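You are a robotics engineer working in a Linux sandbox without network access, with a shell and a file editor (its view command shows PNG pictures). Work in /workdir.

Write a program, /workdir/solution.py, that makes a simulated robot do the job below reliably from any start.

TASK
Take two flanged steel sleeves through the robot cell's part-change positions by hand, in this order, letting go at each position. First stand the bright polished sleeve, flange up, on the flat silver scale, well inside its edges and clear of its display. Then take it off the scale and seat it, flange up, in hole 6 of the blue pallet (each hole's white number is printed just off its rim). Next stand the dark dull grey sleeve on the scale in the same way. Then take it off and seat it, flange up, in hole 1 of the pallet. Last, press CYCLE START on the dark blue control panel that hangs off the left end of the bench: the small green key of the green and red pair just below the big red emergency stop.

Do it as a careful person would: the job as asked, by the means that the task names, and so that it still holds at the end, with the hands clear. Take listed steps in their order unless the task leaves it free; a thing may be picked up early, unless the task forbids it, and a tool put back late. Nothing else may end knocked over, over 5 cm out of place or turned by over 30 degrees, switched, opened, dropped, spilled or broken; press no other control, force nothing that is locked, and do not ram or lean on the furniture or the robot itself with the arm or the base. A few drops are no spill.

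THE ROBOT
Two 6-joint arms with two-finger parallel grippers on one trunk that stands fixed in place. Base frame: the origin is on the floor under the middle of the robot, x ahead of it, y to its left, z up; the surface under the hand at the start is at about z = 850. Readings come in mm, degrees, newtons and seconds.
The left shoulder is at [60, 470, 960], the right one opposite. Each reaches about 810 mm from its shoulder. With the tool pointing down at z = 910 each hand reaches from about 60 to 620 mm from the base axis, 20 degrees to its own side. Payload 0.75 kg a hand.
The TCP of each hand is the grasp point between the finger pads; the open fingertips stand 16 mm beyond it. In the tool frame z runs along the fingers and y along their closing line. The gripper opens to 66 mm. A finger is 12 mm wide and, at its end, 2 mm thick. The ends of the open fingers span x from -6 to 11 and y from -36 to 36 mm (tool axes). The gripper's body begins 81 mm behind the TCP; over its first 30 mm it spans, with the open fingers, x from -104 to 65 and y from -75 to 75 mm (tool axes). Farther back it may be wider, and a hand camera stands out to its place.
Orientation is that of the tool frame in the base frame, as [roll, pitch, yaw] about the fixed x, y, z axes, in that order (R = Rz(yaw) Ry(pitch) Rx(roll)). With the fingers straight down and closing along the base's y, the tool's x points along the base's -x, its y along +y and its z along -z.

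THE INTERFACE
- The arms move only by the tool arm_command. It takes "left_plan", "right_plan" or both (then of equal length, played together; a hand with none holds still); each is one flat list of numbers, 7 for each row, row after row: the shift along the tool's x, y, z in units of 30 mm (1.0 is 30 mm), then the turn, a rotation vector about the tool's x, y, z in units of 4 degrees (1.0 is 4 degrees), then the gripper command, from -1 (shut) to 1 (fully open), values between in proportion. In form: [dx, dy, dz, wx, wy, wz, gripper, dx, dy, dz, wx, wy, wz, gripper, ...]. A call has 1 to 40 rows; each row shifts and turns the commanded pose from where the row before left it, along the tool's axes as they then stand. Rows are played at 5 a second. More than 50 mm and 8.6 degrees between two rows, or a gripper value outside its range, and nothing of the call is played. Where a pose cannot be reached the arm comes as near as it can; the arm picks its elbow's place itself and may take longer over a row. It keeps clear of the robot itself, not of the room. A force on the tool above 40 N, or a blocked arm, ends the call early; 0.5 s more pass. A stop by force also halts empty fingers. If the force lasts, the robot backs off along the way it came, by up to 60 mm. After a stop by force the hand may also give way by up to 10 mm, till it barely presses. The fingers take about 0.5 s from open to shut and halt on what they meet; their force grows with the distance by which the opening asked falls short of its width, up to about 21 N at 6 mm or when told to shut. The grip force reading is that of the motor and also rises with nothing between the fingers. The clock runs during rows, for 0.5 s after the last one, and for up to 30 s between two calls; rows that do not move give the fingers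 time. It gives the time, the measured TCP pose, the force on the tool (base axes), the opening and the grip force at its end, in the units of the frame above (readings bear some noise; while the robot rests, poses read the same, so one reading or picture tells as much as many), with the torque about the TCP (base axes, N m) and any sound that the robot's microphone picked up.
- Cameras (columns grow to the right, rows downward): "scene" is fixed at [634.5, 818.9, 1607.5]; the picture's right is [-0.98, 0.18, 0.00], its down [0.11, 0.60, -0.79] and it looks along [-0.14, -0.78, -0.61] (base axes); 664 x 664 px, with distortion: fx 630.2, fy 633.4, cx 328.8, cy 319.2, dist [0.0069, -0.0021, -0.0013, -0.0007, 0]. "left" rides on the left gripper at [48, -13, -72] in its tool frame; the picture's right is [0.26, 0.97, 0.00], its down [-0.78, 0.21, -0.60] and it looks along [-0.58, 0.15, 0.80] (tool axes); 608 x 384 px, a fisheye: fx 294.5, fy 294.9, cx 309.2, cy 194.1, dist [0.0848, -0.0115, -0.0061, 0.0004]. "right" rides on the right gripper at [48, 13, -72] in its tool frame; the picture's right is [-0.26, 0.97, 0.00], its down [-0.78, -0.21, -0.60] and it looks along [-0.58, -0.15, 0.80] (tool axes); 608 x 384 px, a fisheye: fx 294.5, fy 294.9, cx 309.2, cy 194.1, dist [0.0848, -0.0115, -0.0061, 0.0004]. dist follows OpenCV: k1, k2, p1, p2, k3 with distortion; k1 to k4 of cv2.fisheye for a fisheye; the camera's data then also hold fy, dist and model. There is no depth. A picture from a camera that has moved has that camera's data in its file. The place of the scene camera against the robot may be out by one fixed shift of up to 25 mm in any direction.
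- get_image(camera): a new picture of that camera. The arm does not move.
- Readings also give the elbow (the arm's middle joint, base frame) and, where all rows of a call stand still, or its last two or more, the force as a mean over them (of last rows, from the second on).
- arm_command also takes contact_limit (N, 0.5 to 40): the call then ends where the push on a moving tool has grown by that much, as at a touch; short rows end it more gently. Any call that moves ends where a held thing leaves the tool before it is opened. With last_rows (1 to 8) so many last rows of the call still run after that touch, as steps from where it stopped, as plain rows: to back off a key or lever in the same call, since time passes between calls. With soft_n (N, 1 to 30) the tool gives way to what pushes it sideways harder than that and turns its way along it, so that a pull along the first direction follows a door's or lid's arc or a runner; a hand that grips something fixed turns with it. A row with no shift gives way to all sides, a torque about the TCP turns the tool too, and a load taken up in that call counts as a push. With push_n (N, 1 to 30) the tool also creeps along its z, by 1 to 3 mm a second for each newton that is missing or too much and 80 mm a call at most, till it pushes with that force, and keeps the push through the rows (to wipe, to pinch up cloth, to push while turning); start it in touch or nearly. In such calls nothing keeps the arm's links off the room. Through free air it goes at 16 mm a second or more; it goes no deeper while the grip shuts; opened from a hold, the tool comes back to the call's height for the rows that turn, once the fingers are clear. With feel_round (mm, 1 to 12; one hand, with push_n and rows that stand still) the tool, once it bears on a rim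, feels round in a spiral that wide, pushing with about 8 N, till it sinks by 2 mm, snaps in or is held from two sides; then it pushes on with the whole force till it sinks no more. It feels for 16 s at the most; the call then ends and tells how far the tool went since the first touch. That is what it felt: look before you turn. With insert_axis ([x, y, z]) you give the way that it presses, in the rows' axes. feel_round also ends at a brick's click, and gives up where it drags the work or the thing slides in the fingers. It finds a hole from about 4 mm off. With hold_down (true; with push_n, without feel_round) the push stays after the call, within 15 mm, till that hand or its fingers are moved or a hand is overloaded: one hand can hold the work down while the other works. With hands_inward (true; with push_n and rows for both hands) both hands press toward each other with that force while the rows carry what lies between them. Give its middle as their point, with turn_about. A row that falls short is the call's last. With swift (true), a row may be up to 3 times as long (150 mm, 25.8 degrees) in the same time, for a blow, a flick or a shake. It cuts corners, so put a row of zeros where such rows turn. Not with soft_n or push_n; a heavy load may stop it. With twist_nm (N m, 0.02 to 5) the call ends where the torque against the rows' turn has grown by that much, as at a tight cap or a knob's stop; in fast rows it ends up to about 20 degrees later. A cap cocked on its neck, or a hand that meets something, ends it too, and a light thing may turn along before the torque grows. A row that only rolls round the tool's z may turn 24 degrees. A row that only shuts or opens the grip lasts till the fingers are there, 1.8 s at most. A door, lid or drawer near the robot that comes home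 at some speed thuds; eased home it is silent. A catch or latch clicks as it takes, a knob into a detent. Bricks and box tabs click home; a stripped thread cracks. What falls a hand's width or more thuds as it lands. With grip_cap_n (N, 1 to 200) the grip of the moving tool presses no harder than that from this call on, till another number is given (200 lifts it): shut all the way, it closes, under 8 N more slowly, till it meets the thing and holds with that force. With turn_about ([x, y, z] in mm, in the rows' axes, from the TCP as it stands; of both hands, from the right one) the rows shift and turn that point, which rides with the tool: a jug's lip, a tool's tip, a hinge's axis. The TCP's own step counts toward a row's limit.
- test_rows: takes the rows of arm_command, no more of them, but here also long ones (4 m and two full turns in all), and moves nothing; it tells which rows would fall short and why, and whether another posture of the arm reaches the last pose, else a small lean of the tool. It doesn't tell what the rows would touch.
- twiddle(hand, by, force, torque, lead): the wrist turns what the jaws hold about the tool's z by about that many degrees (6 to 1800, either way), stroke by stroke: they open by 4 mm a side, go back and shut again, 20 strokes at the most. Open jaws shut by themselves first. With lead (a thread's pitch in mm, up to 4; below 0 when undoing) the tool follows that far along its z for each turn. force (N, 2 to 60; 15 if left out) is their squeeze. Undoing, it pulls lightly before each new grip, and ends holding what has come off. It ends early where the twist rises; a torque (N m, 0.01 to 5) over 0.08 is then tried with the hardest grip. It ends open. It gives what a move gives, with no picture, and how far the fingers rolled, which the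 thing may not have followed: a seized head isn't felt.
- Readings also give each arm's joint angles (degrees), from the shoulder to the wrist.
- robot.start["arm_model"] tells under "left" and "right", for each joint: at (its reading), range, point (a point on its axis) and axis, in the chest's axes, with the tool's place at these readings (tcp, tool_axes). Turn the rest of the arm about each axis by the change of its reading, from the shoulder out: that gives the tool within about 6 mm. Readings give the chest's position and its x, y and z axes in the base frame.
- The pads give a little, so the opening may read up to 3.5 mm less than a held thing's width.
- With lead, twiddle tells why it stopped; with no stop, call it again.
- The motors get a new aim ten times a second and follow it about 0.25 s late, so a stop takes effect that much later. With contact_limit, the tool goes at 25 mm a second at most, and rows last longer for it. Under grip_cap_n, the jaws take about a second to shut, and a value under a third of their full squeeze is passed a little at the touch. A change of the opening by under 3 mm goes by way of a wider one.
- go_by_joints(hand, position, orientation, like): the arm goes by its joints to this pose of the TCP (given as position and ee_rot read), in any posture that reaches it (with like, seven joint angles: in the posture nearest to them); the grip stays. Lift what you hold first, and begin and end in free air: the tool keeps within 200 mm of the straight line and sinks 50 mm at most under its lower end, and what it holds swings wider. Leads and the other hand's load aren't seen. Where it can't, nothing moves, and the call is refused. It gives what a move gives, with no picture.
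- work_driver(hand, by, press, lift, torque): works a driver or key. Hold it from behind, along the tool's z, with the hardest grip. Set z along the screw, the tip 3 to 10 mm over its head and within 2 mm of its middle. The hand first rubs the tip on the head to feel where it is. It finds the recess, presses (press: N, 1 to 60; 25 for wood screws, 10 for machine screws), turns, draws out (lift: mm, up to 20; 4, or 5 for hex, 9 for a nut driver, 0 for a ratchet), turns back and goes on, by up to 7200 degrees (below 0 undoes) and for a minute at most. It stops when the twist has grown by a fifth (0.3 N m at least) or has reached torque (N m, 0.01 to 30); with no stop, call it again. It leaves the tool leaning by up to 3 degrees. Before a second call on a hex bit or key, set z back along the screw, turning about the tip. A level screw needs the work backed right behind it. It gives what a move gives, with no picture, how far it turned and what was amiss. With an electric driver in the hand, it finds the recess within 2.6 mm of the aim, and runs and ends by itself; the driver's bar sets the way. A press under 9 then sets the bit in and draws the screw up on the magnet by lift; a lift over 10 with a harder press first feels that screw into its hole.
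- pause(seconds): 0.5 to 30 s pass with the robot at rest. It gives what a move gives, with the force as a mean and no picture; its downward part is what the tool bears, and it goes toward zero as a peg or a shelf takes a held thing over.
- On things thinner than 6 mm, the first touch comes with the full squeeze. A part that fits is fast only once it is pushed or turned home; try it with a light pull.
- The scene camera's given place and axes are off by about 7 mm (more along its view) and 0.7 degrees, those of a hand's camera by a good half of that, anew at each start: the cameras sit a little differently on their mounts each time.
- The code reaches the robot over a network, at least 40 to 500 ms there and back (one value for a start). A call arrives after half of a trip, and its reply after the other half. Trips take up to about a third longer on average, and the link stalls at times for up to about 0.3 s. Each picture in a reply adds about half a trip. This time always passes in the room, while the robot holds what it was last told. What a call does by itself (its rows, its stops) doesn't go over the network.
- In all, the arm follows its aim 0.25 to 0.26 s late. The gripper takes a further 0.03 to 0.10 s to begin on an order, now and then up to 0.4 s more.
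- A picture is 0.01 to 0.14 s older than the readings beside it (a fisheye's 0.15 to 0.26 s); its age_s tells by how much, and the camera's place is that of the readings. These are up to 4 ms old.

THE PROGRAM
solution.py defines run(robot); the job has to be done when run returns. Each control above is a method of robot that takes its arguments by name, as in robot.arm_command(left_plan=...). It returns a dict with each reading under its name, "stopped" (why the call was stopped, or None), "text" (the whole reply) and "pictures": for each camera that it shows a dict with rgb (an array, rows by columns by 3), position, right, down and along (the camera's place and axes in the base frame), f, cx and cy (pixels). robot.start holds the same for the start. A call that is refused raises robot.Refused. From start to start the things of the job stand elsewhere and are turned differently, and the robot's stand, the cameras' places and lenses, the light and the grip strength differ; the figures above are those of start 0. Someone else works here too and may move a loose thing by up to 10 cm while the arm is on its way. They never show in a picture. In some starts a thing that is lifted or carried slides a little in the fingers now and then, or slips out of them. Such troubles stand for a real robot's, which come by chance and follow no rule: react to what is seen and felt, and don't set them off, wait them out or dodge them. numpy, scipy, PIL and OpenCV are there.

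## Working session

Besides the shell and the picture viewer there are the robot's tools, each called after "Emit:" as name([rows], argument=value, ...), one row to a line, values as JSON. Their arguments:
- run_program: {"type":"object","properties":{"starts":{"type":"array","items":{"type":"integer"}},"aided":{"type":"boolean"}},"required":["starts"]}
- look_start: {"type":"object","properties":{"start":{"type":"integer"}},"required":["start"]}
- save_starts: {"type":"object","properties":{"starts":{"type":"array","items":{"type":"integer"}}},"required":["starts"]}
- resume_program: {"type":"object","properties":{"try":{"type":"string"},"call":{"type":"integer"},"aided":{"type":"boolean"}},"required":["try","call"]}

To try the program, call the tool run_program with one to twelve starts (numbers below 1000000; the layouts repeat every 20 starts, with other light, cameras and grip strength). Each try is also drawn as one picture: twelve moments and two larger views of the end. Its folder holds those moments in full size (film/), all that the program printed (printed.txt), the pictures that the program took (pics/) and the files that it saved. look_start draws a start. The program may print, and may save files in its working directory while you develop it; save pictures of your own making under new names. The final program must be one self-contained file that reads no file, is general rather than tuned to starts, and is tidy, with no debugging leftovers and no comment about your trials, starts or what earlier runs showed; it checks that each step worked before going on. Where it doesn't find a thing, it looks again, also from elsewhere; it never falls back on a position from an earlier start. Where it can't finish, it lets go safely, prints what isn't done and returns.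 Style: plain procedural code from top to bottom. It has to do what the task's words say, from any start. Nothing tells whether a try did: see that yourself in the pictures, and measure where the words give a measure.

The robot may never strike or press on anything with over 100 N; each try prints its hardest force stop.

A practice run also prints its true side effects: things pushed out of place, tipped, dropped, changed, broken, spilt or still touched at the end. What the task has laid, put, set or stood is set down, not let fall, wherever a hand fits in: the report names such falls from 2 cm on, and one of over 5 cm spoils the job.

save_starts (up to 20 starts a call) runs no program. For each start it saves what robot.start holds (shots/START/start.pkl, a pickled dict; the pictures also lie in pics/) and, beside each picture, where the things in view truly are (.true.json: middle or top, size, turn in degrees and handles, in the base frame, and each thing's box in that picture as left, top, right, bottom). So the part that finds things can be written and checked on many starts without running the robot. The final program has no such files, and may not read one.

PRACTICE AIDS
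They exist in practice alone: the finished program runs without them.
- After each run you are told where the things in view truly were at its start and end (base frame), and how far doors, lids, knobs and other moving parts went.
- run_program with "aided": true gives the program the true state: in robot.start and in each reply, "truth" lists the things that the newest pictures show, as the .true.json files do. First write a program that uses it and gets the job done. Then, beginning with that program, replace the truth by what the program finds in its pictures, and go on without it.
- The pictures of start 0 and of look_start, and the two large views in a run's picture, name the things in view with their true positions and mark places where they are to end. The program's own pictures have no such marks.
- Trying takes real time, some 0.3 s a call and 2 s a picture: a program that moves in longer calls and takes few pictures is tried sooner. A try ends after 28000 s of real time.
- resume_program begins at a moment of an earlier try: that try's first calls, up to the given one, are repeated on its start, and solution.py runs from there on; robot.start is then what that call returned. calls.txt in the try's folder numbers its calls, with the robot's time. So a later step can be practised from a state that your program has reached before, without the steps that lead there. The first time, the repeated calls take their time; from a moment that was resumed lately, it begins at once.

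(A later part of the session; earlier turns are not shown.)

```bash
cd /workdir; cat dev/job.py
```

```text
WORK_CENTRE = np.array([420.0, 0.0, BENCH_Z])
PAN_CENTRE, PAN_ROOM, PAN_LIMIT = np.array([18.0, 0.0, 0.0]), np.array([30.0, 33.0]), np.array([39.0, 42.0])
HOLE_DEPTH = 22.0
LEAST_TILT = 15.0
MOST_TILT = {"bench": 60.0, "scale": 45.0, "hole": 45.0}


def scene_view(cell):
    view = make_view(cell["robot"].get_image(camera="scene")["pictures"]["scene"])
    view["p"] = view["p"] + cell["scene_shift"]
    return view


def levelled(fit):
    return dict(p=fit["p"], R=righting(fit["R"][:, 2]) @ fit["R"])


def well_seen(fit, share, count):
    return fit is not None and fit["share"] > share and fit["share"] * fit["seen"] > count


def bench_height(cell):
    return cell["pallet"]["p"][2] - PALLET_TOP


def use(cell, hand):
    """The arm that is to work next; the other one gets out of its way."""
    for arm in cell["arms"].values():
        if arm["hand"] != hand:
            park(arm)
    return cell["arms"][hand]


def look_for_pallet(arm, guess):
    for offset in ((0, 0, 0), (0, 90, 0), (0, -90, 0), (100, 0, 0), (-80, 0, 0)):
        view = look_at(arm, guess + offset, 190)
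        fit = find_pallet(view, guess + offset, 120)
        dbg("pallet", arm["hand"], fs(fit))  # DBG
        if well_seen(fit, 0.7, 110) and fit["R"][2, 2] > 0.98:
            return view, fit
    raise Unfinished("the pallet was not found")


def survey_pallet(cell):
    """Finds the pallet and brings the scene camera and both hands into one frame by it."""
    from_scene = find_pallet(scene_view(cell), WORK_CENTRE + PALLET_TOP * UP, 250)
    dbg("pallet scene", fs(from_scene))  # DBG
    pallet = levelled(from_scene) if well_seen(from_scene, 0.55, 120) else None
    for hand in ("right", "left"):
        arm = use(cell, hand)
        view, fit = look_for_pallet(arm, WORK_CENTRE + PALLET_TOP * UP if pallet is None else pallet["p"])
        if pallet is None or np.linalg.norm(turn_of(pallet["R"] @ fit["R"].T)) > 10:
            pallet = levelled(fit)
        correct_twist(arm, view, pallet["R"] @ fit["R"].T, [fit])
        if hand == "right":
            pallet["p"] = fit["p"]
            cell["pallet"] = pallet
            if well_seen(from_scene, 0.55, 120):
                cell["scene_shift"] = cell["scene_shift"] + fit["p"] - from_scene["p"]
            survey_scale(cell)
        else:
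            correct_shift(arm, pallet["p"] - fit["p"])
        dbg("twist", hand, turn_of(arm["twist"]), "shift", arm["shift"])  # DBG


def survey_scale(cell):
    level = WORK_CENTRE * LEVEL + (bench_height(cell) + SCALE_TOP) * UP
    guess = find_scale(cell["overview"], level, 350)["p"]
    arm = use(cell, "right")
    for place in (guess, guess + [-50, 0, 0], level + [-50, -200, 0], level + [-50, -350, 0], level):
        nearer = place + 55 * unit((arm["shoulder"] - place) * LEVEL)
        fit = find_scale(look_at(arm, nearer, 250, 0.0), place, 150)
        dbg("scale", fs(fit))  # DBG
        if well_seen(fit, 0.7, 55) and fit["match"] > 0.45 and fit["display"] > 0.012:
            cell["scale"] = levelled(fit)
            return
    raise Unfinished("the scale was not found")


def sleeves_in(cell, view, centre, half, count):
    """The upright sleeves that a view shows, each with its brightness against that of the bench."""
    centre = centre * LEVEL + (bench_height(cell) + SLEEVE_HEIGHT) * UP
    image, free, _ = top_view(view, view["rgb"], centre - SLEEVE_HEIGHT * UP, 250, 5.0)
    wood = image[(free > 0.5) & (image[..., 0] > 1.25 * image[..., 2])]
    found = find_flanges(view, centre, half, (0, SCALE_TOP), count)
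    for fit in found:
        fit["shine"] = np.log(flange_brightness(view, fit) / (np.median(wood.mean(1)) if len(wood) else 128.0))
        dbg("   flange", fs(fit))  # DBG
    return found


def survey_sleeves(cell):
    """Finds both sleeves and tells the polished from the dull one."""
    arm = use(cell, "left")
    from_scene = sleeves_in(cell, cell["overview"], WORK_CENTRE, 330, 4)
    places = [fit["p"] for fit in from_scene]
    places += [WORK_CENTRE + [x, y, SLEEVE_HEIGHT] for x, y in ((130, 120), (130, -30), (-40, 120), (-40, -100))]
    found = []
    for place in places:
        if len(found) < 2 and all(np.linalg.norm(place - fit["p"]) > 45 for fit in found):
            for fit in sleeves_in(cell, look_at(arm, place, 160), place, 130, 3):
                if all(np.linalg.norm(fit["p"] - other["p"]) > 45 for other in found):
                    found.append(fit)
    if len(found) < 2:
        raise Unfinished("a sleeve was not found standing")
    found = sorted(found, key=lambda fit: -fit["rings"])[:2]
    contrast = found[0]["shine"] - found[1]["shine"]
    twins = [[other for other in from_scene if np.linalg.norm(other["p"] - fit["p"]) < 45] for fit in found]
    if all(twins):
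        contrast += twins[0][0]["shine"] - twins[1][0]["shine"]
    dbg("contrast", contrast)  # DBG
    polished, dull = found if contrast > 0 else found[::-1]
    cell["sleeves"] = {"polished": polished["p"], "dull": dull["p"]}


def survey(cell):
    for arm in cell["arms"].values():
        park(arm)
    cell["overview"] = scene_view(cell)
    before = cell["scene_shift"]
    survey_pallet(cell)
    cell["overview"]["p"] = cell["overview"]["p"] + cell["scene_shift"] - before
    survey_sleeves(cell)


def seat_of(cell, hole):
    """Where the top of a sleeve is when it sits in this hole."""
    return cell["pallet"]["p"] + cell["pallet"]["R"] @ HOLES[hole] + (SLEEVE_HEIGHT - HOLE_DEPTH) * UP


def place_of(cell, top):
    """Where a sleeve with this top stands: a hole's number, "scale" or "bench"."""
    for hole in HOLES:
        off = top - seat_of(cell, hole)
        if np.hypot(*off[:2]) < 10 and abs(off[2]) < 7:
            return hole
    off = (top - cell["scale"]["p"]) @ cell["scale"]["R"] - PAN_CENTRE
    return "scale" if (np.abs(off[:2]) < PAN_LIMIT).all() and abs(off[2] - SLEEVE_HEIGHT) < 9 else "bench"


def grasp_pose(top, R):
    return top - FLANGE_THICKNESS / 2 * UP - R @ GRASP_POINT


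def tilt_at(arm, top, place):
    """The tilt that the arm needs to work on a sleeve at top, with room above it."""
    return max(LEAST_TILT, tilt_to_reach(arm, top + (38 if place in HOLES else 4) * UP))


def spots_at(cell, place):
    """Where the top of a sleeve may come to be at a place, each with the cost of choosing it."""
    if place in HOLES:
        return [(seat_of(cell, place), 0.0)]
    if place == "scale":
        offsets = np.mgrid[-1:1.1:0.5, -1:1.1:0.5].reshape(2, -1).T * PAN_ROOM
        return [(cell["scale"]["p"] + cell["scale"]["R"] @ (PAN_CENTRE + [*offset, SLEEVE_HEIGHT]),
                 0.15 * np.linalg.norm(offset)) for offset in offsets]
    return [(top, 25.0) for top in bare_spots(cell)]


def bare_spots(cell):
    """Tops for a sleeve on parts of the bench that are bare wood."""
    view = cell["overview"]
    image, free, grid = top_view(view, warmth(view), WORK_CENTRE * LEVEL + bench_height(cell) * UP, 250, 5.0)
    wood = (np.abs(image - np.percentile(image[free > 0.5], 85)) < 0.1) & (free > 0.5)
    room = 5.0 * cv2.distanceTransform(cv2.medianBlur(wood.astype(np.uint8), 3), cv2.DIST_L2, 5)
    tops = grid[::3, ::3][room[::3, ::3] > 45] + SLEEVE_HEIGHT * UP
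    return [top for top in tops if all(np.linalg.norm(top - other) > 90 for other in cell["sleeves"].values())]


def strain(arm, start, start_place, end, end_place):
    """The tilt for a move, and how awkward the move is."""
    tilt = max(tilt_at(arm, start, start_place), tilt_at(arm, end, end_place))
    kinds = ["hole" if place in HOLES else place for place in (start_place, end_place)]
    if tilt > min(MOST_TILT[kind] for kind in kinds):
        return tilt, np.inf
    return tilt, max(tilt, 25) + (10 if "bench" in kinds and arm["hand"] == "right" else 0)


def plan_move(cell, name, goal, after):
    """Arm, tilt, place and spot of the next move toward goal: straight there, or to the bench for the other arm."""
    top = cell["sleeves"][name]
    here = place_of(cell, top)
    best = (np.inf,)
    for place, onward in ((goal, after), ("bench", goal)):
        onward_spots = spots_at(cell, onward) if onward else []
        for spot, cost in spots_at(cell, place):
            if onward:
                cost += min(strain(arm, spot, place, end, onward)[1] + extra
                            for arm in cell["arms"].values() for end, extra in onward_spots[::3])
            for arm in cell["arms"].values():
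                tilt, awkward = strain(arm, top, here, spot, place)
                if cost + awkward < best[0]:
                    best = (cost + awkward, arm["hand"], tilt, place, spot)
        if best[0] < np.inf:
            dbg("PLAN", name, top, here, "->", *best)  # DBG
            return best[1:]
    raise Unfinished(f"the {name} sleeve cannot be reached")


def sight_sleeve(arm, top, spread):
    """Looks at a standing sleeve, which also shows the arm where up is. Gives its top, or None."""
    view = look(arm)
    fit = fit_flange(view, top, np.eye(3), spread)
    dbg("   sight", fs(fit), "off", fit["p"] - top)  # DBG
    if not well_seen(fit, 0.6, 100) or fit["R"][2, 2] < np.cos(np.radians(7)):
        return None
    correct_twist(arm, view, righting(fit["R"][:, 2]), [fit])
    return fit["p"]


def holding(arm):
    return abs(arm["opening"] - 2 * FLANGE_RADIUS + 1.5) < 3.5


def sight_held(arm, view):
    """Updates the pose of the held sleeve in the tool's frame. Tells whether it was seen."""
    p, R = view["tool_p"] + view["tool_R"] @ arm["held"][0], view["tool_R"] @ arm["held"][1]
    for spread, lean in ((4, 3), (12, 8)):
        fit = fit_flange(view, p, R, spread, lean)
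        dbg("   held", fs(fit), "tool", view["tool_R"].T @ (fit["p"] - view["tool_p"]))  # DBG
        if well_seen(fit, 0.65, 80):
            arm["held"] = view["tool_R"].T @ (fit["p"] - view["tool_p"]), view["tool_R"].T @ fit["R"]
            return True
    return False


def back_off(arm):
    nudge(arm, 22 * UP - 12 * arm["R"][:, 2])
    nudge(arm, 25 * UP - 50 * arm["R"][:, 2], speed=15.0)


def grasp(cell, arm, name, tilt):
    """Closes the fingers on a sleeve's flange. Tells whether it is held."""
    top = cell["sleeves"][name]
    R = leaning(arm, top, tilt)
    go_over(arm, grasp_pose(top, R) - 70 * R[:, 2] + 35 * UP, R)
    top = sight_sleeve(arm, top, 22)
    for back, rise in ((38, 0.5 * max(tilt - 35, 0)), (0, 0)):
        if top is None:
            return False
        R = leaning(arm, top, tilt)
        arrived = settle(arm, grasp_pose(top, R) - back * R[:, 2] + rise * UP, R, 1.0 + back / 40, 1.5 + back / 12)
        if back:
            top = sight_sleeve(arm, top, 6)
    cell["sleeves"][name] = top
    off = (grasp_pose(top, R) - arm["p"]) @ R
    dbg("grasp off", off, arrived)  # DBG
    if np.linalg.norm(off) < 4:
        arm["held"] = (top - arm["p"]) @ arm["R"], arm["R"].T
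        set_grip(arm, -1.0)
        dbg("opening", arm["opening"])  # DBG
        if holding(arm):
            return True
    let_go(arm)
    return False


def let_go(arm):
    arm["held"] = None
    set_grip(arm, 1.0)
    back_off(arm)


def lift(arm, height):
    """Raises the tool straight up by height, in steps that keep it over the same spot."""
    goal = arm["p"] + height * UP
    for _ in range(20):
        shift = goal - arm["p"]
        dbg("    lift", shift, "lag", arm["p"] - arm["aim_p"], arm["force"], arm["opening"])  # DBG
        if shift[2] < 3 or not holding(arm) or nudge(arm, 0.8 * shift * LEVEL + 8 * UP):
            break


def lower(arm, goal):
    """Lowers the held sleeve straight down till it bears on something. Tells how far above goal the tool is then."""
    for _ in range(40):
        shift = goal - arm["p"]
        dbg("    lower", shift, "lag", arm["p"] - arm["aim_p"], arm["force"], arm["opening"])  # DBG
        if arm["p"][2] - arm["aim_p"][2] > 5 or shift[2] > 12:
            break
        if nudge(arm, 0.6 * shift * LEVEL - 4 * UP):
            break
    return arm["p"][2] - goal[2]


def carrying_pose(arm, top):
    """The pose of the tool that holds the sleeve upright with its top at top."""
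    R = facing(arm, top, righting(arm["R"] @ arm["held"][1][:, 2]) @ arm["R"])
    return top - R @ arm["held"][0], R


def carry(cell, arm, name, spot):
    """Lifts the sleeve over what lies on its way and takes it to above spot."""
    start = cell["sleeves"][name]
    highest = cell["pallet"]["p"][2]
    for other in (top for key, top in cell["sleeves"].items() if key != name):
        way = np.linspace(start, spot, 30) - other
        if np.hypot(way[:, 0], way[:, 1]).min() < 80:
            highest = max(highest, other[2])
    height = highest + 18 + SLEEVE_HEIGHT
    for speed in (16.0, 10.0, 6.0):
        p, R = carrying_pose(arm, spot * LEVEL + height * UP)
        lift(arm, p[2] - arm["p"][2])
        if not holding(arm) or not steer(arm, [(p + (arm["aim_p"][2] - arm["p"][2]) * UP, arm["twist"].T @ R)], speed):
            break
    dbg("carried", arm["p"], "lag", arm["p"] - arm["aim_p"], arm["opening"])  # DBG


def hide_sleeve(view, p, R):
    for radius, depths in ((FLANGE_RADIUS, (0, FLANGE_THICKNESS)), (BODY_RADIUS, (0, SLEEVE_HEIGHT))):
        hide(view, np.vstack([ring(radius + 0.5, 24, -depth)[0] for depth in depths]) @ R.T + p, 5)


def sight_place(cell, arm, name, place, spot):
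    """Looks at the held sleeve and at the place below it. Gives the spot as it now shows, or None."""
    view = look(arm)
    if not sight_held(arm, view):
        return None
    if place == "bench":
        return spot
    hide_sleeve(view, view["tool_p"] + view["tool_R"] @ arm["held"][0], view["tool_R"] @ arm["held"][1])
    for other in (top for key, top in cell["sleeves"].items() if key != name):
        hide_sleeve(view, other, np.eye(3))
    thing = cell["scale" if place == "scale" else "pallet"]
    if place == "scale":
        fit = fit_scale(view, thing["p"], thing["R"])
    else:
        fit = fit_pallet(view, thing["p"], thing["R"], (8, 8, 5, 2, 2, 2), (14, 10, 7, 4, 3, 2, 2))
    dbg("   place", place, fs(fit), "off", fit["p"] - thing["p"])  # DBG
    if not well_seen(fit, 0.6, 25):
        return None
    if place != "scale":
        correct_twist(arm, view, righting(fit["R"][:, 2]), [fit])
    spot = fit["p"] + fit["R"] @ ((spot - thing["p"]) @ thing["R"])
    thing.update(levelled(fit))
    return spot


def set_down(cell, arm, name, place, spot):
    """Stands or seats the held sleeve at spot. Tells whether it has got there."""
    depth = HOLE_DEPTH if place in HOLES else 0.0
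    for _ in range(4):
        for gap in (20, 9) if depth else (12,):
            spot = sight_place(cell, arm, name, place, spot) if holding(arm) else None
            if spot is None:
                return False
            settle(arm, *carrying_pose(arm, spot + (depth + gap) * UP), 1.0 if depth else 2.0, 4.0)
        if depth:
            spot = sight_place(cell, arm, name, place, spot)
            if spot is None:
                return False
            settle(arm, *carrying_pose(arm, spot + (depth + 7) * UP), 0.8, 4.0, tries=4)
        short = lower(arm, carrying_pose(arm, spot)[0])
        dbg("short", short)  # DBG
        if short < 7:
            cell["sleeves"][name] = spot
            return True
        lift(arm, depth + 18 - short)
    return False


def move_sleeve(cell, name, goal, after):
    """One move of a sleeve toward goal. Tells whether it ended where it was meant to."""
    hand, tilt, place, spot = plan_move(cell, name, goal, after)
    arm = use(cell, hand)
    if not grasp(cell, arm, name, tilt):
        return False
    carry(cell, arm, name, spot)
    if not set_down(cell, arm, name, place, spot):
        raise Unfinished("set down failed")
    nudge(arm, 4 * UP)
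    let_go(arm)
    top = sight_sleeve(arm, cell["sleeves"][name], 8)
    if top is None:
        return False
    cell["sleeves"][name] = top
    dbg("NOW", name, top, place_of(cell, top))  # DBG
    return place_of(cell, top) == place


def bring(cell, name, goal, after=None):
    for _ in range(7):
        if place_of(cell, cell["sleeves"][name]) == goal:
            return
        if not move_sleeve(cell, name, goal, after):
            survey(cell)
    raise Unfinished(f"the {name} sleeve did not get to its place")


FINGERTIP = np.array([4.0, 0.0, 15.5])


def look_for_key(arm):
    for side, height, heading in ((-40, 170, -12), (-130, 170, -25), (0, 170, 10), (-40, 270, -12), (-40, 90, -12)):
        go_over(arm, arm["shoulder"] + [430, side, height], tool_axes(heading, 78))
        key = find_key(look(arm))
        dbg("key", fs(key))  # DBG
        if well_seen(key, 0.7, 70):
            return key
    raise Unfinished("the CYCLE START key was not found")


def pressing_axes(arm, key):
    """Fingers square to the panel, or turned from that toward the arm's own line as far as the reach demands."""
    square = tool_axes(heading_of(key["R"][:, 0]), 90)
    line = key["p"] - arm["shoulder"]
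    swing = turn_of(tool_axes(heading_of(line), 90 + np.degrees(np.arcsin(unit(line)[2]))) @ square.T)
    for part in np.linspace(0, 1, 11):
        R = turn(part * swing) @ square
        if np.linalg.norm(wrist_of(arm, key["p"] - R @ FINGERTIP, arm["twist"].T @ R)) < EASY_REACH:
            break
    return R


def press_cycle_start(cell):
    arm = use(cell, "left")
    key = look_for_key(arm)
    seen_from = arm["p"]
    arm["grip"] = -1.0
    for gap in (130, 60, 30):
        R = pressing_axes(arm, key)
        p = key["p"] - R @ (FINGERTIP + [0, 0, gap]) + 0.2 * gap * UP
        travel(arm, [(p, R)])
        settle(arm, p, R, 2.0, 4.0, 1.5, 4)
        view = look(arm)
        pairs = key_pairs(view)
        nearest = min(pairs, key=lambda pair: np.linalg.norm(pair[0] - key["p"]), default=(key["p"],))[0]
        fit = fit_key(view, nearest, key["R"], (10, 8, 8, 4, 4, 3))
        dbg("key", gap, fs(fit), "off", fit["p"] - key["p"])  # DBG
        if not well_seen(fit, 0.7, 45) or np.linalg.norm(fit["p"] - key["p"]) > 15 + 0.3 * gap:
            raise Unfinished("the CYCLE START key was lost from view")
        way = arm["p"] - seen_from
        if gap > 50:
            correct_twist(arm, view, turn(np.degrees(np.cross(fit["p"] - key["p"], way) / (way @ way) * -1)), [fit])
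        key, seen_from = fit, arm["p"]
    R = pressing_axes(arm, key)
    touch = key["p"] - R @ FINGERTIP
    settle(arm, touch - 10 * R[:, 2], R, 1.0, 2.0, 1.5)
    for _ in range(22):
        off = (touch - arm["p"]) @ R
        dbg("    press", off, "lag", (arm["p"] - arm["aim_p"]) @ R, arm["force"] @ R)  # DBG
        if (arm["force"] @ R[:, 2] < -30 and off[2] < 0) or off[2] < -10 or nudge(arm, R @ [0.7 * off[0], 0.7 * off[1], 1.5]):
            break
    look(arm)
    nudge(arm, -45 * R[:, 2] + 10 * UP)
    look(arm)
    travel(arm, [(touch - 200 * R[:, 2], R)])


def run(robot):
    cell = dict(robot=robot, arms={hand: make_arm(robot, hand) for hand in SIDE}, scene_shift=np.zeros(3))
    try:
        survey(cell)
        for name, hole in (("polished", 6), ("dull", 1)):
            bring(cell, name, "scale", hole)
            bring(cell, name, hole)
        press_cycle_start(cell)
    except Unfinished as reason:
        print("Not done:", reason)
        return
    for arm in cell["arms"].values():
        park(arm)
```

```bash
cd /workdir; cat dev/vis.py dev/vis2.py dev/dbg.py
```

```text
import cv2
import numpy as np
from scipy.ndimage import map_coordinates
from scipy.spatial.transform import Rotation

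UP = np.array([0.0, 0.0, 1.0])
BENCH_Z = 850.0
SIDE = {"left": 1.0, "right": -1.0}

PALLET_HALF = np.array([83.5, 119.0])
PALLET_TOP = 30.0
HOLE_RADIUS = 19.2
HOLES = {n + 1: np.array([40.0 - 80.0 * (n // 3), 78.0 - 78.0 * (n % 3), 0.0]) for n in range(6)}


def unit(v):
    return v / np.linalg.norm(v, axis=-1, keepdims=True)


def turn(degrees):
    return Rotation.from_rotvec(np.asarray(degrees, float), degrees=True).as_matrix()


def turn_of(R):
    return Rotation.from_matrix(R).as_rotvec(degrees=True)


def ring(radius, count, z=0.0):
    """Points and counter-clockwise tangents of a level circle."""
    a = np.linspace(0, 2 * np.pi, count, endpoint=False)
    return (np.c_[radius * np.cos(a), radius * np.sin(a), np.full(count, z)],
            np.c_[-np.sin(a), np.cos(a), np.zeros(count)])


def segment(a, b, count, first=0.04, last=0.96):
    a, b = np.array(a, float), np.array(b, float)
    return a + np.linspace(first, last, count)[:, None] * (b - a), np.tile(unit(b - a), (count, 1))


def joined(parts):
    return tuple(np.concatenate(column) for column in zip(*parts))


def make_view(picture):
    axes = np.stack([picture["right"], picture["down"], picture["along"]], 1)
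    view = dict(picture, R=Rotation.from_matrix(axes).as_matrix(), p=np.array(picture["position"], float))
    view["rgb"] = cv2.GaussianBlur(np.asarray(picture["rgb"], np.float32), (0, 0), 0.6)
    view["free"] = cv2.erode(np.ones(view["rgb"].shape[:2], np.float32), np.ones((7, 7)), borderValue=0)
    return view


def project(view, points):
    x, y, z = np.moveaxis((points - view["p"]) @ view["R"], -1, 0)
    k = view.get("dist", np.zeros(5))
    if view.get("model") == "fisheye":
        r = np.hypot(x, y) + 1e-9
        t = np.minimum(np.arctan2(r, z), 1.6)
        s = t * np.polyval([k[3], k[2], k[1], k[0], 1], t * t) / r
        u, v = x * s, y * s
    else:
        a, b = np.clip([x, y] / np.maximum(z, 1e-3), -2, 2)
        r2 = a * a + b * b
        s = np.polyval([k[4], k[1], k[0], 1], r2)
        u = a * s + 2 * k[2] * a * b + k[3] * (r2 + 2 * a * a)
        v = b * s + 2 * k[3] * a * b + k[2] * (r2 + 2 * b * b)
    return np.stack([view["f"] * u + view["cx"], view.get("fy", view["f"]) * v + view["cy"]], -1)


def sample(image, pixels):
    at = [pixels[..., 1], pixels[..., 0]]
    if image.ndim == 2:
        return map_coordinates(image, at, order=1, mode="nearest")
    return np.stack([map_coordinates(image[..., c], at, order=1, mode="nearest") for c in range(3)], -1)


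def outline(view, model, p, R):
    """Pixels of a model's edge points and the edges' normals in the picture."""
    points = model[0] @ R.T + p
    pixels = project(view, points)
    along = unit(project(view, points + 0.1 * model[1] @ R.T) - pixels + 1e-12)
    return pixels, np.c_[-along[:, 1], along[:, 0]]


def find_edges(image, pixels, normals, signs, reach):
    """Offset and strength of the best step along each normal: rising (1), falling (-1) or either (0)."""
    steps = np.arange(-reach - 1, reach + 1.01, 0.5)
    profile = sample(image, pixels[:, None] + steps[:, None] * normals[:, None])
    change = profile[:, 4:] - profile[:, :-4]
    steps = steps[2:-2]
    if image.ndim == 2:
        change = change[..., None]
    strength = np.where(signs[:, None] == 0, np.sqrt((change ** 2).mean(2)), signs[:, None] * change.mean(2))
    best = (strength * (1 - 0.5 * (steps / reach) ** 2)).argmax(1).clip(1, len(steps) - 2)
    before, peak, after = (strength[np.arange(len(best)), best + d] for d in (-1, 0, 1))
    fine = np.clip(0.5 * (before - after) / np.minimum(before - 2 * peak + after, -1e-6), -1, 1)
    return steps[best] + 0.5 * fine, peak


def fit_edges(view, image, model, p, R, slack, reaches, contrast):
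    """Moves a model (points, tangents, signs) from the pose p, R till its edges lie on the picture's.

    slack gives how far the pose may be off (3 shifts, 3 turns). Returns the pose, the share of the
    visible points that lie on an edge, and the number of visible points."""
    def posed(x):
        return p + x[:3], turn(x[3:]) @ R

    def pixels_at(x):
        shift, axes = posed(x)
        return project(view, model[0] @ axes.T + shift)

    x, slack = np.zeros(6), np.asarray(slack, float)
    for reach in reaches:
        pixels, normals = outline(view, model, *posed(x))
        offsets, strength = find_edges(image, pixels, normals, model[2], reach)
        visible = sample(view["free"], pixels) > 0.5
        usable = visible & (strength > contrast)
        targets = pixels + offsets[:, None] * normals
        scale = max(0.3 * reach, 0.5)
        for _ in range(3):
            now = pixels_at(x)
            error = ((now - targets) * normals).sum(1)
            J = np.stack([((pixels_at(x + 0.01 * d) - now) * normals).sum(1) / 0.01 for d in np.eye(6)], 1)
            weight = usable / (1 + (error / scale) ** 2) / (2 * scale) ** 2
            x = x - np.linalg.solve(J.T * weight @ J + np.diag(slack ** -2), J.T * weight @ error + x / slack ** 2)
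    on_edge = usable & (np.abs(error) < 0.9)
    return dict(p=posed(x)[0], R=posed(x)[1], share=on_edge.sum() / max(visible.sum(), 1), seen=visible.sum())


def top_view(view, image, centre, half, step):
    """The picture as it lies on the level plane through centre: x runs down the rows, y along them."""
    span = np.arange(-half, half + 0.01, step)
    grid = np.stack(np.broadcast_arrays(span[:, None], span[None], 0.0), -1) + centre
    u, v = np.moveaxis(project(view, grid).astype(np.float32), -1, 0)
    return cv2.remap(image, u, v, cv2.INTER_LINEAR), cv2.remap(view["free"], u, v, cv2.INTER_NEAREST), grid


def camera_mount(hand):
    """Nominal place and axes of a hand's camera in its tool frame."""
    s = SIDE[hand]
    along, right = unit(np.array([-0.5768, 0.1528 * s, 0.8025])), np.array([0.256 * s, 0.9667, 0.0])
    down = unit(np.cross(along, right))
    return np.array([48.1, -12.6 * s, -71.6]), np.stack([np.cross(down, along), down, along], 1)


def finger_corners(side, opening):
    """A finger's outline in the tool frame: back, the two corners of the tip, inner edge."""
    corners = np.array([[16.3, 48.0, -20.0], [9.1, 32.5, 15.75], [-0.76, 32.3, 15.35], [-20.3, 37.5, -40.0]])
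    return (corners - [0, 33 - opening / 2, 0]) * [1, side, 1]


def calibrate_camera(hand, picture):
    """Where the camera truly sits on the hand, from the outline of the open fingers."""
    view = make_view(picture)
    view["p"], view["R"] = camera_mount(hand)
    parts = []
    for side in (1, -1):
        c = finger_corners(side, 66)
        for part in (segment(c[0], c[1], 14), segment(c[1], c[2], 6, 0.2, 0.8), segment(c[2], c[3], 16)):
            parts.append(part + (np.full(len(part[0]), side),))
    model = joined(parts)
    light = np.minimum(view["rgb"].max(2), 130)
    pixels, normals = outline(view, model, np.zeros(3), np.eye(3))
    shifts = np.mgrid[-10:11:2, -10:11:2, -12:13:3].reshape(3, -1).T
    pixels = project(view, model[0] + shifts[:, None])
    outward = 4 * normals * model[2][:, None]
    score = np.clip(sample(light, pixels + outward) - sample(light, pixels - outward), -30, 30).sum(1)
    fit = fit_edges(view, light, model, shifts[score.argmax()], np.eye(3), [6, 6, 6, 0.4, 0.4, 0.4], (8, 5, 3, 2, 2), 8)
    return fit["R"].T @ (view["p"] - fit["p"]), fit["R"].T @ view["R"], fit["share"]


def hide(view, points, margin=9):
    hull = cv2.convexHull(project(view, points).clip(-3000, 3000).astype(np.int32))
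    cv2.fillConvexPoly(view["free"], hull, 0)
    cv2.polylines(view["free"], [hull], True, 0, margin)


def hand_view(hand, picture, mount, opening, twist=np.eye(3), shift=0.0):
    view = make_view(picture)
    p, R = camera_mount(hand)
    view["tool_R"] = view["R"] @ R.T
    view["tool_p"] = view["p"] - view["tool_R"] @ p + shift
    view["tool_R"] = twist @ view["tool_R"]
    view["p"], view["R"] = view["tool_p"] + view["tool_R"] @ mount[0], view["tool_R"] @ mount[1]
    for side in (1, -1):
        c = finger_corners(side, opening)
        root = np.array([c[0], c[3], c[3] + [-10, 0, -35], c[0] + [0, 30 * side, -55], c[0] + [3, 30 * side, -8]])
        for part in (c, root):
            hide(view, part @ view["tool_R"].T + view["tool_p"])
    return view


def blueness(view):
    return view["rgb"][..., 2] - view["rgb"][..., 0]


def fit_pallet(view, p, R, slack=(15, 15, 15, 4, 4, 4), reaches=(10, 7, 4, 3, 2, 2)):
    parts = [(ring(HOLE_RADIUS, 36)[0] + hole, ring(HOLE_RADIUS, 36)[1], np.ones(36)) for hole in HOLES.values()]
    corners = np.c_[PALLET_HALF * [[1, -1], [1, 1], [-1, 1], [-1, -1]], np.zeros(4)]
    for a, b in zip(corners, np.roll(corners, -1, 0)):
        if np.cross(b - a, UP) @ ((view["p"] - p) @ R - a) < 0:
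            parts.append(segment(a, b, 30) + (-np.ones(30),))
    points, tangents, signs = joined(parts)
    return fit_edges(view, blueness(view), (points, tangents, signs), p, R, slack, reaches, 10)


FLANGE_RADIUS, FLANGE_THICKNESS = 29.0, 12.0
BODY_RADIUS, SLEEVE_HEIGHT = 17.5, 62.0
# Circular edges of a flange: radius, depth, step in brightness going outward, and the part of the
# circle that shows it (-1 is the far side, 1 the side that faces the camera).
FLANGE_EDGES = ((28.0, 0.0, 0, -1.0, -0.5), (28.0, 0.0, 0, 0.5, 1.0), (29.0, 1.0, 0, 0.5, 1.0),
                (29.0, 12.1, 0, 0.6, 1.0), (19.9, 0.0, 1, -1.0, -0.3), (19.9, 0.0, 1, 0.6, 1.0),
                (17.05, 0.0, -1, 0.4, 1.0), (17.05, 0.0, -1, -1.0, -0.6), (10.9, 0.0, 1, 0.3, 1.0),
                (10.9, 0.0, 0, -1.0, -0.3))


def flange_model(view, p, R):
    """The edges of a sleeve's flange that show from this view."""
    toward = (view["p"] - p) @ R
    level = np.hypot(*toward[:2])
    parts = []
    for radius, depth, sign, first, last in FLANGE_EDGES:
        if depth == 0 or level > 1.5 * FLANGE_RADIUS:
            points, tangents = ring(radius, int(3.2 * radius), -depth)
            facing = points[:, :2] @ toward[:2] / (radius * level)
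            keep = (facing >= first) & (facing <= last)
            parts.append((points[keep], tangents[keep], np.full(keep.sum(), sign)))
    if level > 0.5 * toward[2] > FLANGE_RADIUS / 4 and level > 1.5 * FLANGE_RADIUS:
        for side in (1, -1):
            angle = np.arctan2(toward[1], toward[0]) + side * np.arccos(FLANGE_RADIUS / level)
            rim = FLANGE_RADIUS * np.array([np.cos(angle), np.sin(angle), 0])
            parts.append(segment(rim - 2 * UP, rim - 9 * UP, 6) + (np.zeros(6),))
    return joined(parts)


def edge_maps(view, blur):
    """How strongly the picture rises along each of 16 directions, spread by blur pixels."""
    grey = np.log(view["rgb"].mean(2) + 20)
    gx, gy = (cv2.Sobel(grey, cv2.CV_32F, *order, scale=0.125) for order in ((1, 0), (0, 1)))
    norm = (gx * gx + gy * gy + 0.02 ** 2) ** 1.5
    kernel = cv2.getStructuringElement(cv2.MORPH_ELLIPSE, (2 * blur + 1,) * 2)
    rises = [np.maximum(gx * np.cos(a) + gy * np.sin(a), 0) ** 3 / norm for a in np.arange(16) * np.pi / 8]
    return np.stack([cv2.blur(cv2.dilate(rise.astype(np.float32), kernel), (3, 3)) for rise in rises])


def fit_flange(view, p, R, spread=5.0, lean=3.0):
    """Pose of a sleeve's top face that lies within about spread mm and lean degrees of the given one."""
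    pixels_per_mm = view["f"] / np.linalg.norm(p - view["p"])
    model = flange_model(view, p, R)
    pixels, normals = outline(view, model, p, R)
    sight = unit(p - view["p"])
    across = unit(np.cross(view["R"][:, 1], sight))
    step = max(2.5 / pixels_per_mm, spread / 7)
    span = np.arange(-np.ceil(spread / step), np.ceil(spread / step) + 1) * step
    grid = np.stack(np.meshgrid(span, span, np.linspace(-spread, spread, 5)), -1).reshape(-1, 3)
    shifts = grid @ np.stack([across, np.cross(sight, across), sight])
    height, width = view["free"].shape
    column, row = np.moveaxis(project(view, model[0] @ R.T + p + shifts[:, None]).round().astype(int), -1, 0)
    row, column = row.clip(0, height - 1), column.clip(0, width - 1)
    maps = edge_maps(view, 1)
    direction = np.round(np.arctan2(normals[:, 1], normals[:, 0]) * 8 / np.pi).astype(int)
    rising, falling = maps[direction % 16, row, column], maps[(direction + 8) % 16, row, column]
    score = np.where(model[2] == 0, np.maximum(rising, falling), np.where(model[2] > 0, rising, falling))
    score = (score * view["free"][row, column]).sum(1)
    fits = []
    slack = (8, 8, 8, lean, lean, 0.01)
    for _ in range(4):
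        shift = shifts[score.argmax()]
        score[np.linalg.norm((shifts - shift) / step, axis=1) < 1.8] = -1
        fits.append(fit_edges(view, view["rgb"], model, p + shift, R, slack, (4, 3, 2, 2), 3))
    best = max(fits, key=lambda f: f["share"])
    model = flange_model(view, best["p"], best["R"])
    fits = [fit_edges(view, view["rgb"], model, best["p"], turn(nod * lean * across) @ best["R"], slack, (3, 2, 2), 3)
            for nod in (0, -0.8, 0.8)]
    return max(fits, key=lambda f: f["share"])


def peaks(score, count, apart):
    found = []
    score = score.copy()
    for _ in range(count):
        row, column = np.unravel_index(score.argmax(), score.shape)
        found.append((score[row, column], row, column))
        cv2.circle(score, (int(column), int(row)), apart, -1e9, -1)
    return found


def flange_candidates(view, centre, half, count):
    """Places on the level through centre that look like rings of a flange's size."""
    image, free, grid = top_view(view, view["rgb"], centre, half + 32, 1.0)
    image = np.log(cv2.GaussianBlur(image, (0, 0), 0.8) + 15)
    gx, gy = (cv2.Sobel(image, cv2.CV_32F, *order, scale=0.125) for order in ((0, 1), (1, 0)))
    norm = ((gx * gx + gy * gy).mean(2) + 0.015 ** 2) / np.maximum(free, 1e-6)
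    even, odd = (gx * gx - gy * gy).mean(2) / norm, (2 * gx * gy).mean(2) / norm
    x, y = np.mgrid[-32:33, -32:33]
    radius, angle = np.hypot(x, y), np.arctan2(y, x)
    score = 0
    for r, width in ((28.3, 1.2), (18.3, 1.8), (10.3, 1.2)):
        band = np.exp(-0.5 * ((radius - r) / width) ** 2)
        band /= 3 * band.sum()
        score = score + cv2.filter2D(even, -1, band * np.cos(2 * angle)) + cv2.filter2D(odd, -1, band * np.sin(2 * angle))
    return [(value, grid[row + 32, column + 32]) for value, row, column in peaks(score[32:-32, 32:-32], count, 25)]


def find_flanges(view, centre, half, heights, count):
    """The upright sleeves whose top lies within half of centre, at about one of the heights above it."""
    candidates = [c for z in heights for c in flange_candidates(view, centre + z * UP, half, count)]
    found = []
    for rings, p in sorted(candidates, key=lambda c: -c[0]):
        if rings > 0.42 and all(np.linalg.norm(p - other["p"]) > 45 for other in found):
            fit = dict(fit_flange(view, p, np.eye(3), 8), rings=rings)
            if fit["seen"] > 100 and fit["share"] + rings > 1.15:
                found.append(fit)
    return found


def flange_brightness(view, fit):
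    points = np.vstack([ring(r, 24)[0] for r in (13.5, 22.5, 25.5)]) @ fit["R"].T + fit["p"]
    pixels = project(view, points)
    return float(np.median(sample(view["rgb"], pixels).mean(1)[sample(view["free"], pixels) > 0.5]))


def best_placing(evidence, draw_template, half, step, angles):
    """Cell and turn at which a template, drawn over points x, y, matches the evidence best."""
    span = np.arange(-half, half + 0.01, step)
    x, y = np.meshgrid(span, span, indexing="ij")
    best = (-np.inf,)
    for angle in angles:
        c, s = np.cos(np.radians(angle)), np.sin(np.radians(angle))
        template = draw_template(c * x + s * y, c * y - s * x).astype(np.float32)
        score = cv2.filter2D(evidence, -1, template / np.abs(template).sum(), borderType=cv2.BORDER_CONSTANT)
        best = max(best, peaks(score, 1, 1)[0] + (angle,))
    return best


def pallet_template(x, y):
    outside = np.maximum(np.abs(x) - PALLET_HALF[0], np.abs(y) - PALLET_HALF[1])
    in_hole = np.min([np.hypot(x - h[0], y - h[1]) for h in HOLES.values()], 0) < HOLE_RADIUS
    return np.where(in_hole, -2.0, np.where(outside < 0, 1.0, np.where(outside < 25, -1.0, 0.0)))


def find_pallet(view, centre, half):
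    """Pose of the middle of the pallet's top, turned so that the holes bear the numbers in HOLES."""
    rgb = view["rgb"]
    blue = np.clip(((rgb[..., 2] - rgb[..., 0]) / (rgb[..., 2] + rgb[..., 0] + 60) - 0.2) * 10, -1, 1)
    image, free, grid = top_view(view, blue, centre, half + 130, 4.0)
    _, row, column, angle = best_placing(image * free, pallet_template, 180, 4.0, range(-90, 90, 6))
    start = grid[row, column]
    fits = [fit_pallet(view, start + [dx, dy, 0], turn(angle * UP)) for dx, dy in ((0, 0), (9, 0), (-9, 0), (0, 9), (0, -9))]
    fit = max(fits, key=lambda f: f["share"])
    fit = fit_pallet(view, fit["p"], fit["R"], reaches=(4, 3, 2, 2))
    if numeral_whiteness(view, fit["p"], fit["R"] @ turn(180 * UP)) > numeral_whiteness(view, fit["p"], fit["R"]):
        fit["R"] = fit["R"] @ turn(180 * UP)
    return fit


NUMERAL_OFFSET = np.array([-28.0, 26.0, 0.0])


def numeral_whiteness(view, p, R):
    patch = np.mgrid[-7:8, -5:6, 0:1].reshape(3, -1).T
    shares = []
    for hole in HOLES.values():
        pixels = project(view, (hole + NUMERAL_OFFSET + patch) @ R.T + p)
        if sample(view["free"], pixels).min() > 0.5:
            shares.append(sample(view["rgb"][..., 0], pixels).std())
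    return np.median(shares) if shares else 0.0


SCALE_HALF = np.array([108.0, 83.2])
SCALE_TOP, SCALE_CORNER = 18.0, 16.0
DISPLAY_CENTRE, DISPLAY_HALF = np.array([-88.0, 0.0, 0.0]), np.array([12.0, 30.0])


def warmth(view):
    rgb = view["rgb"]
    return (rgb[..., 0] - rgb[..., 2]) / (rgb[..., 0] + rgb[..., 2] + 60)


def scale_template(x, y):
    outside = np.hypot(np.maximum(np.abs(x) - SCALE_HALF[0] + 20, 0), np.maximum(np.abs(y) - SCALE_HALF[1] + 20, 0)) - 20
    return np.where(outside < -30, 0.5, np.where(outside < 0, 1.0, np.where(outside < 24, -1.0, 0.0)))


def scale_model():
    corners = np.c_[SCALE_HALF * [[1, -1], [1, 1], [-1, 1], [-1, -1]], np.zeros(4)]
    parts = []
    for a, b in zip(corners, np.roll(corners, -1, 0)):
        along = SCALE_CORNER * unit(b - a)
        parts.append(segment(a + along, b - along, 45, 0, 1))
        points, tangents = ring(SCALE_CORNER, 28)
        keep = (points[:, :2] * a[:2] > 1).all(1)
        parts.append((points[keep] + a - SCALE_CORNER * np.sign(a), tangents[keep]))
    points, tangents = joined(parts)
    return points, tangents, np.zeros(len(points))


def fit_scale(view, p, R, spread=0.0):
    pixels_per_mm = view["f"] / max(np.linalg.norm(p - view["p"]), 150)
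    reaches = [max(2.0, mm * pixels_per_mm) for mm in (7, 5, 3, 2, 1)]
    shifts = np.unique(np.mgrid[-1:2, -1:2, 0:1].reshape(3, -1).T * spread, axis=0)
    fits = [fit_edges(view, view["rgb"], scale_model(), p + shift, R, (15, 15, 3, 1.5, 1.5, 4), reaches, 6) for shift in shifts]
    return max(fits, key=lambda f: f["share"] * f["seen"])


def display_greenness(view, p, R):
    patch = np.mgrid[-9:10:2, -26:27:2, 0:1].reshape(3, -1).T + DISPLAY_CENTRE
    greenness = []
    for points in (patch, patch + [30, 0, 0]):
        pixels = project(view, points @ R.T + p)
        if sample(view["free"], pixels).mean() < 0.7:
            return 0.0
        r, g, b = sample(view["rgb"], pixels).T
        greenness.append(np.median((2 * g - r - b) / (2 * g + r + b + 40)))
    return greenness[0] - greenness[1]


def find_scale(view, centre, half):
    """Pose of the middle of the scale's top, with x pointing away from its display."""
    image, free, grid = top_view(view, warmth(view), centre, half + 135, 3.0)
    wood = np.percentile(image[free > 0.5], 85) if free.any() else 0.0
    grey = np.clip(np.minimum(wood - 0.09 - image, image + 0.17) * 25, -1, 1).astype(np.float32)
    match, row, column, angle = best_placing(grey * free, scale_template, 171, 3.0, range(-90, 90, 4))
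    fit = fit_scale(view, grid[row, column], turn(angle * UP))
    fit["match"] = match
    fit["display"] = display_greenness(view, fit["p"], fit["R"]) - display_greenness(view, fit["p"], fit["R"] @ turn(180 * UP))
    if fit["display"] < 0:
        fit["display"], fit["R"] = -fit["display"], fit["R"] @ turn(180 * UP)
    return fit


# The panel's frame lies on the face of the start key: x into the panel, y to the left, z up.
KEY_RADIUS, STOP_KEY = 9.0, np.array([0.0, -28.0, 0.0])
COLLAR_RADIUS, COLLAR = 31.5, np.array([2.0, -19.0, 74.0])


def upright_ring(centre, radius, count):
    points, tangents = ring(radius, count)
    return points[:, [2, 0, 1]] + centre, tangents[:, [2, 0, 1]], np.zeros(count)


def fit_key(view, p, R, slack=(15, 10, 10, 4, 4, 15)):
    model = joined([upright_ring(np.zeros(3), KEY_RADIUS, 40), upright_ring(STOP_KEY, KEY_RADIUS, 40),
                    upright_ring(COLLAR, COLLAR_RADIUS, 60)])
    return fit_edges(view, view["rgb"], model, p, R, slack, (5, 4, 3, 2, 2), 12)


def colour_spots(mask):
    count, _, stats, centres = cv2.connectedComponentsWithStats(mask.astype(np.uint8))
    return [(centres[i], np.sqrt(stats[i, 4] / np.pi)) for i in range(1, count) if stats[i, 4] > 25]


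def sight_line(view, pixel):
    """Direction in which a hand camera sees a pixel."""
    offset = (pixel - [view["cx"], view["cy"]]) / [view["f"], view["fy"]]
    angle = radius = np.linalg.norm(offset) + 1e-9
    for _ in range(8):
        angle = radius / np.polyval([*view["dist"][::-1], 1], angle * angle)
    return view["R"] @ np.append(np.sin(angle) * offset / radius, np.cos(angle))


def key_pairs(view):
    """Poses of all green keys that have a red key of the same size close to their right."""
    r, g, b = np.moveaxis(view["rgb"], -1, 0)
    pairs = []
    for green, green_size in colour_spots((g > 1.25 * r + 6) & (g > 1.1 * b + 6)):
        for red, red_size in colour_spots((r > 1.4 * g + 8) & (r > 1.4 * b + 8)):
            if 0.6 < green_size / red_size < 1.5 and 2.0 < np.linalg.norm(green - red) / red_size < 4.2:
                a, c = sight_line(view, green), sight_line(view, red)
                right = unit(np.cross(a, UP))
                if unit(c - a) @ right > 0.85:
                    distance = np.linalg.norm(STOP_KEY) / np.linalg.norm(c - a)
                    pairs.append((view["p"] + distance * a, turn(np.degrees(np.arctan2(a[1], a[0])) * UP)))
    return pairs


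def find_key(view):
    """Pose of the green key of the pair that lies below the emergency stop's yellow collar, or None."""
    r, g, b = np.moveaxis(view["rgb"], -1, 0)
    yellow = (np.minimum(r, g) > 1.35 * b + 12) & (r < 1.4 * g) & (g < 1.3 * r)
    fits = []
    for p, R in key_pairs(view):
        for nearer, heading in ((1.0, 0), (0.97, 15), (0.97, -15), (0.87, 30), (0.87, -30)):
            fit = fit_key(view, view["p"] + nearer * (p - view["p"]), turn(heading * UP) @ R)
            pixels = project(view, upright_ring(COLLAR, COLLAR_RADIUS - 4, 60)[0] @ fit["R"].T + fit["p"])
            if sample(yellow.astype(np.float32), pixels).mean() > 0.3:
                fits.append(fit)
    return max(fits, key=lambda f: f["share"], default=None)


np.set_printoptions(suppress=True, precision=1, linewidth=200)  # DBG
LOG = []  # DBG
def dbg(*a):  # DBG
    LOG.append(" ".join("%.2f" % x if isinstance(x, (float, np.floating)) else str(x) for x in a))  # DBG
    open("log.txt", "w").write("\n".join(LOG) + "\n")  # DBG
LOOKS = []  # DBG
def dbg_look(arm):  # DBG
    import pickle  # DBG
    LOOKS.append({k: arm[k] for k in ("hand", "mount", "opening", "twist", "shift", "held")})  # DBG
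    pickle.dump(LOOKS, open("looks.pkl", "wb"))  # DBG
    dbg("  [look %d %s]" % (len(LOOKS) - 1, arm["hand"]))  # DBG
def fs(f):  # DBG
    return "None" if f is None else "%s %s sh %.2f n %d" % (f["p"], turn_of(f["R"]), f["share"], f["seen"]) + "".join(" %s %.3f" % (k, f[k]) for k in ("rings", "match", "display", "shine") if k in f)  # DBG
CALLS = []  # DBG
def dbg_call(arm, reply, p, R):  # DBG
    import pickle  # DBG
    arm["text"] = reply["text"]  # DBG
    h = arm["hand"]  # DBG
    CALLS.append(dict(hand=h, q=reply[h + "_joint angles"], F=arm["force"], held=arm["held"] is not None, p=arm["p"] - arm["shift"], aim=p - arm["shift"], aim_R=R, t=reply["time"], stopped=reply["stopped"], line=len(LOG)))  # DBG
    pickle.dump(CALLS, open("calls.pkl", "wb"))  # DBG
    for l in reply["text"].splitlines():  # DBG
        if any(w in l.lower() for w in ("sound", "heard", "click", "thud")): dbg("SOUND", l[:200])  # DBG
```

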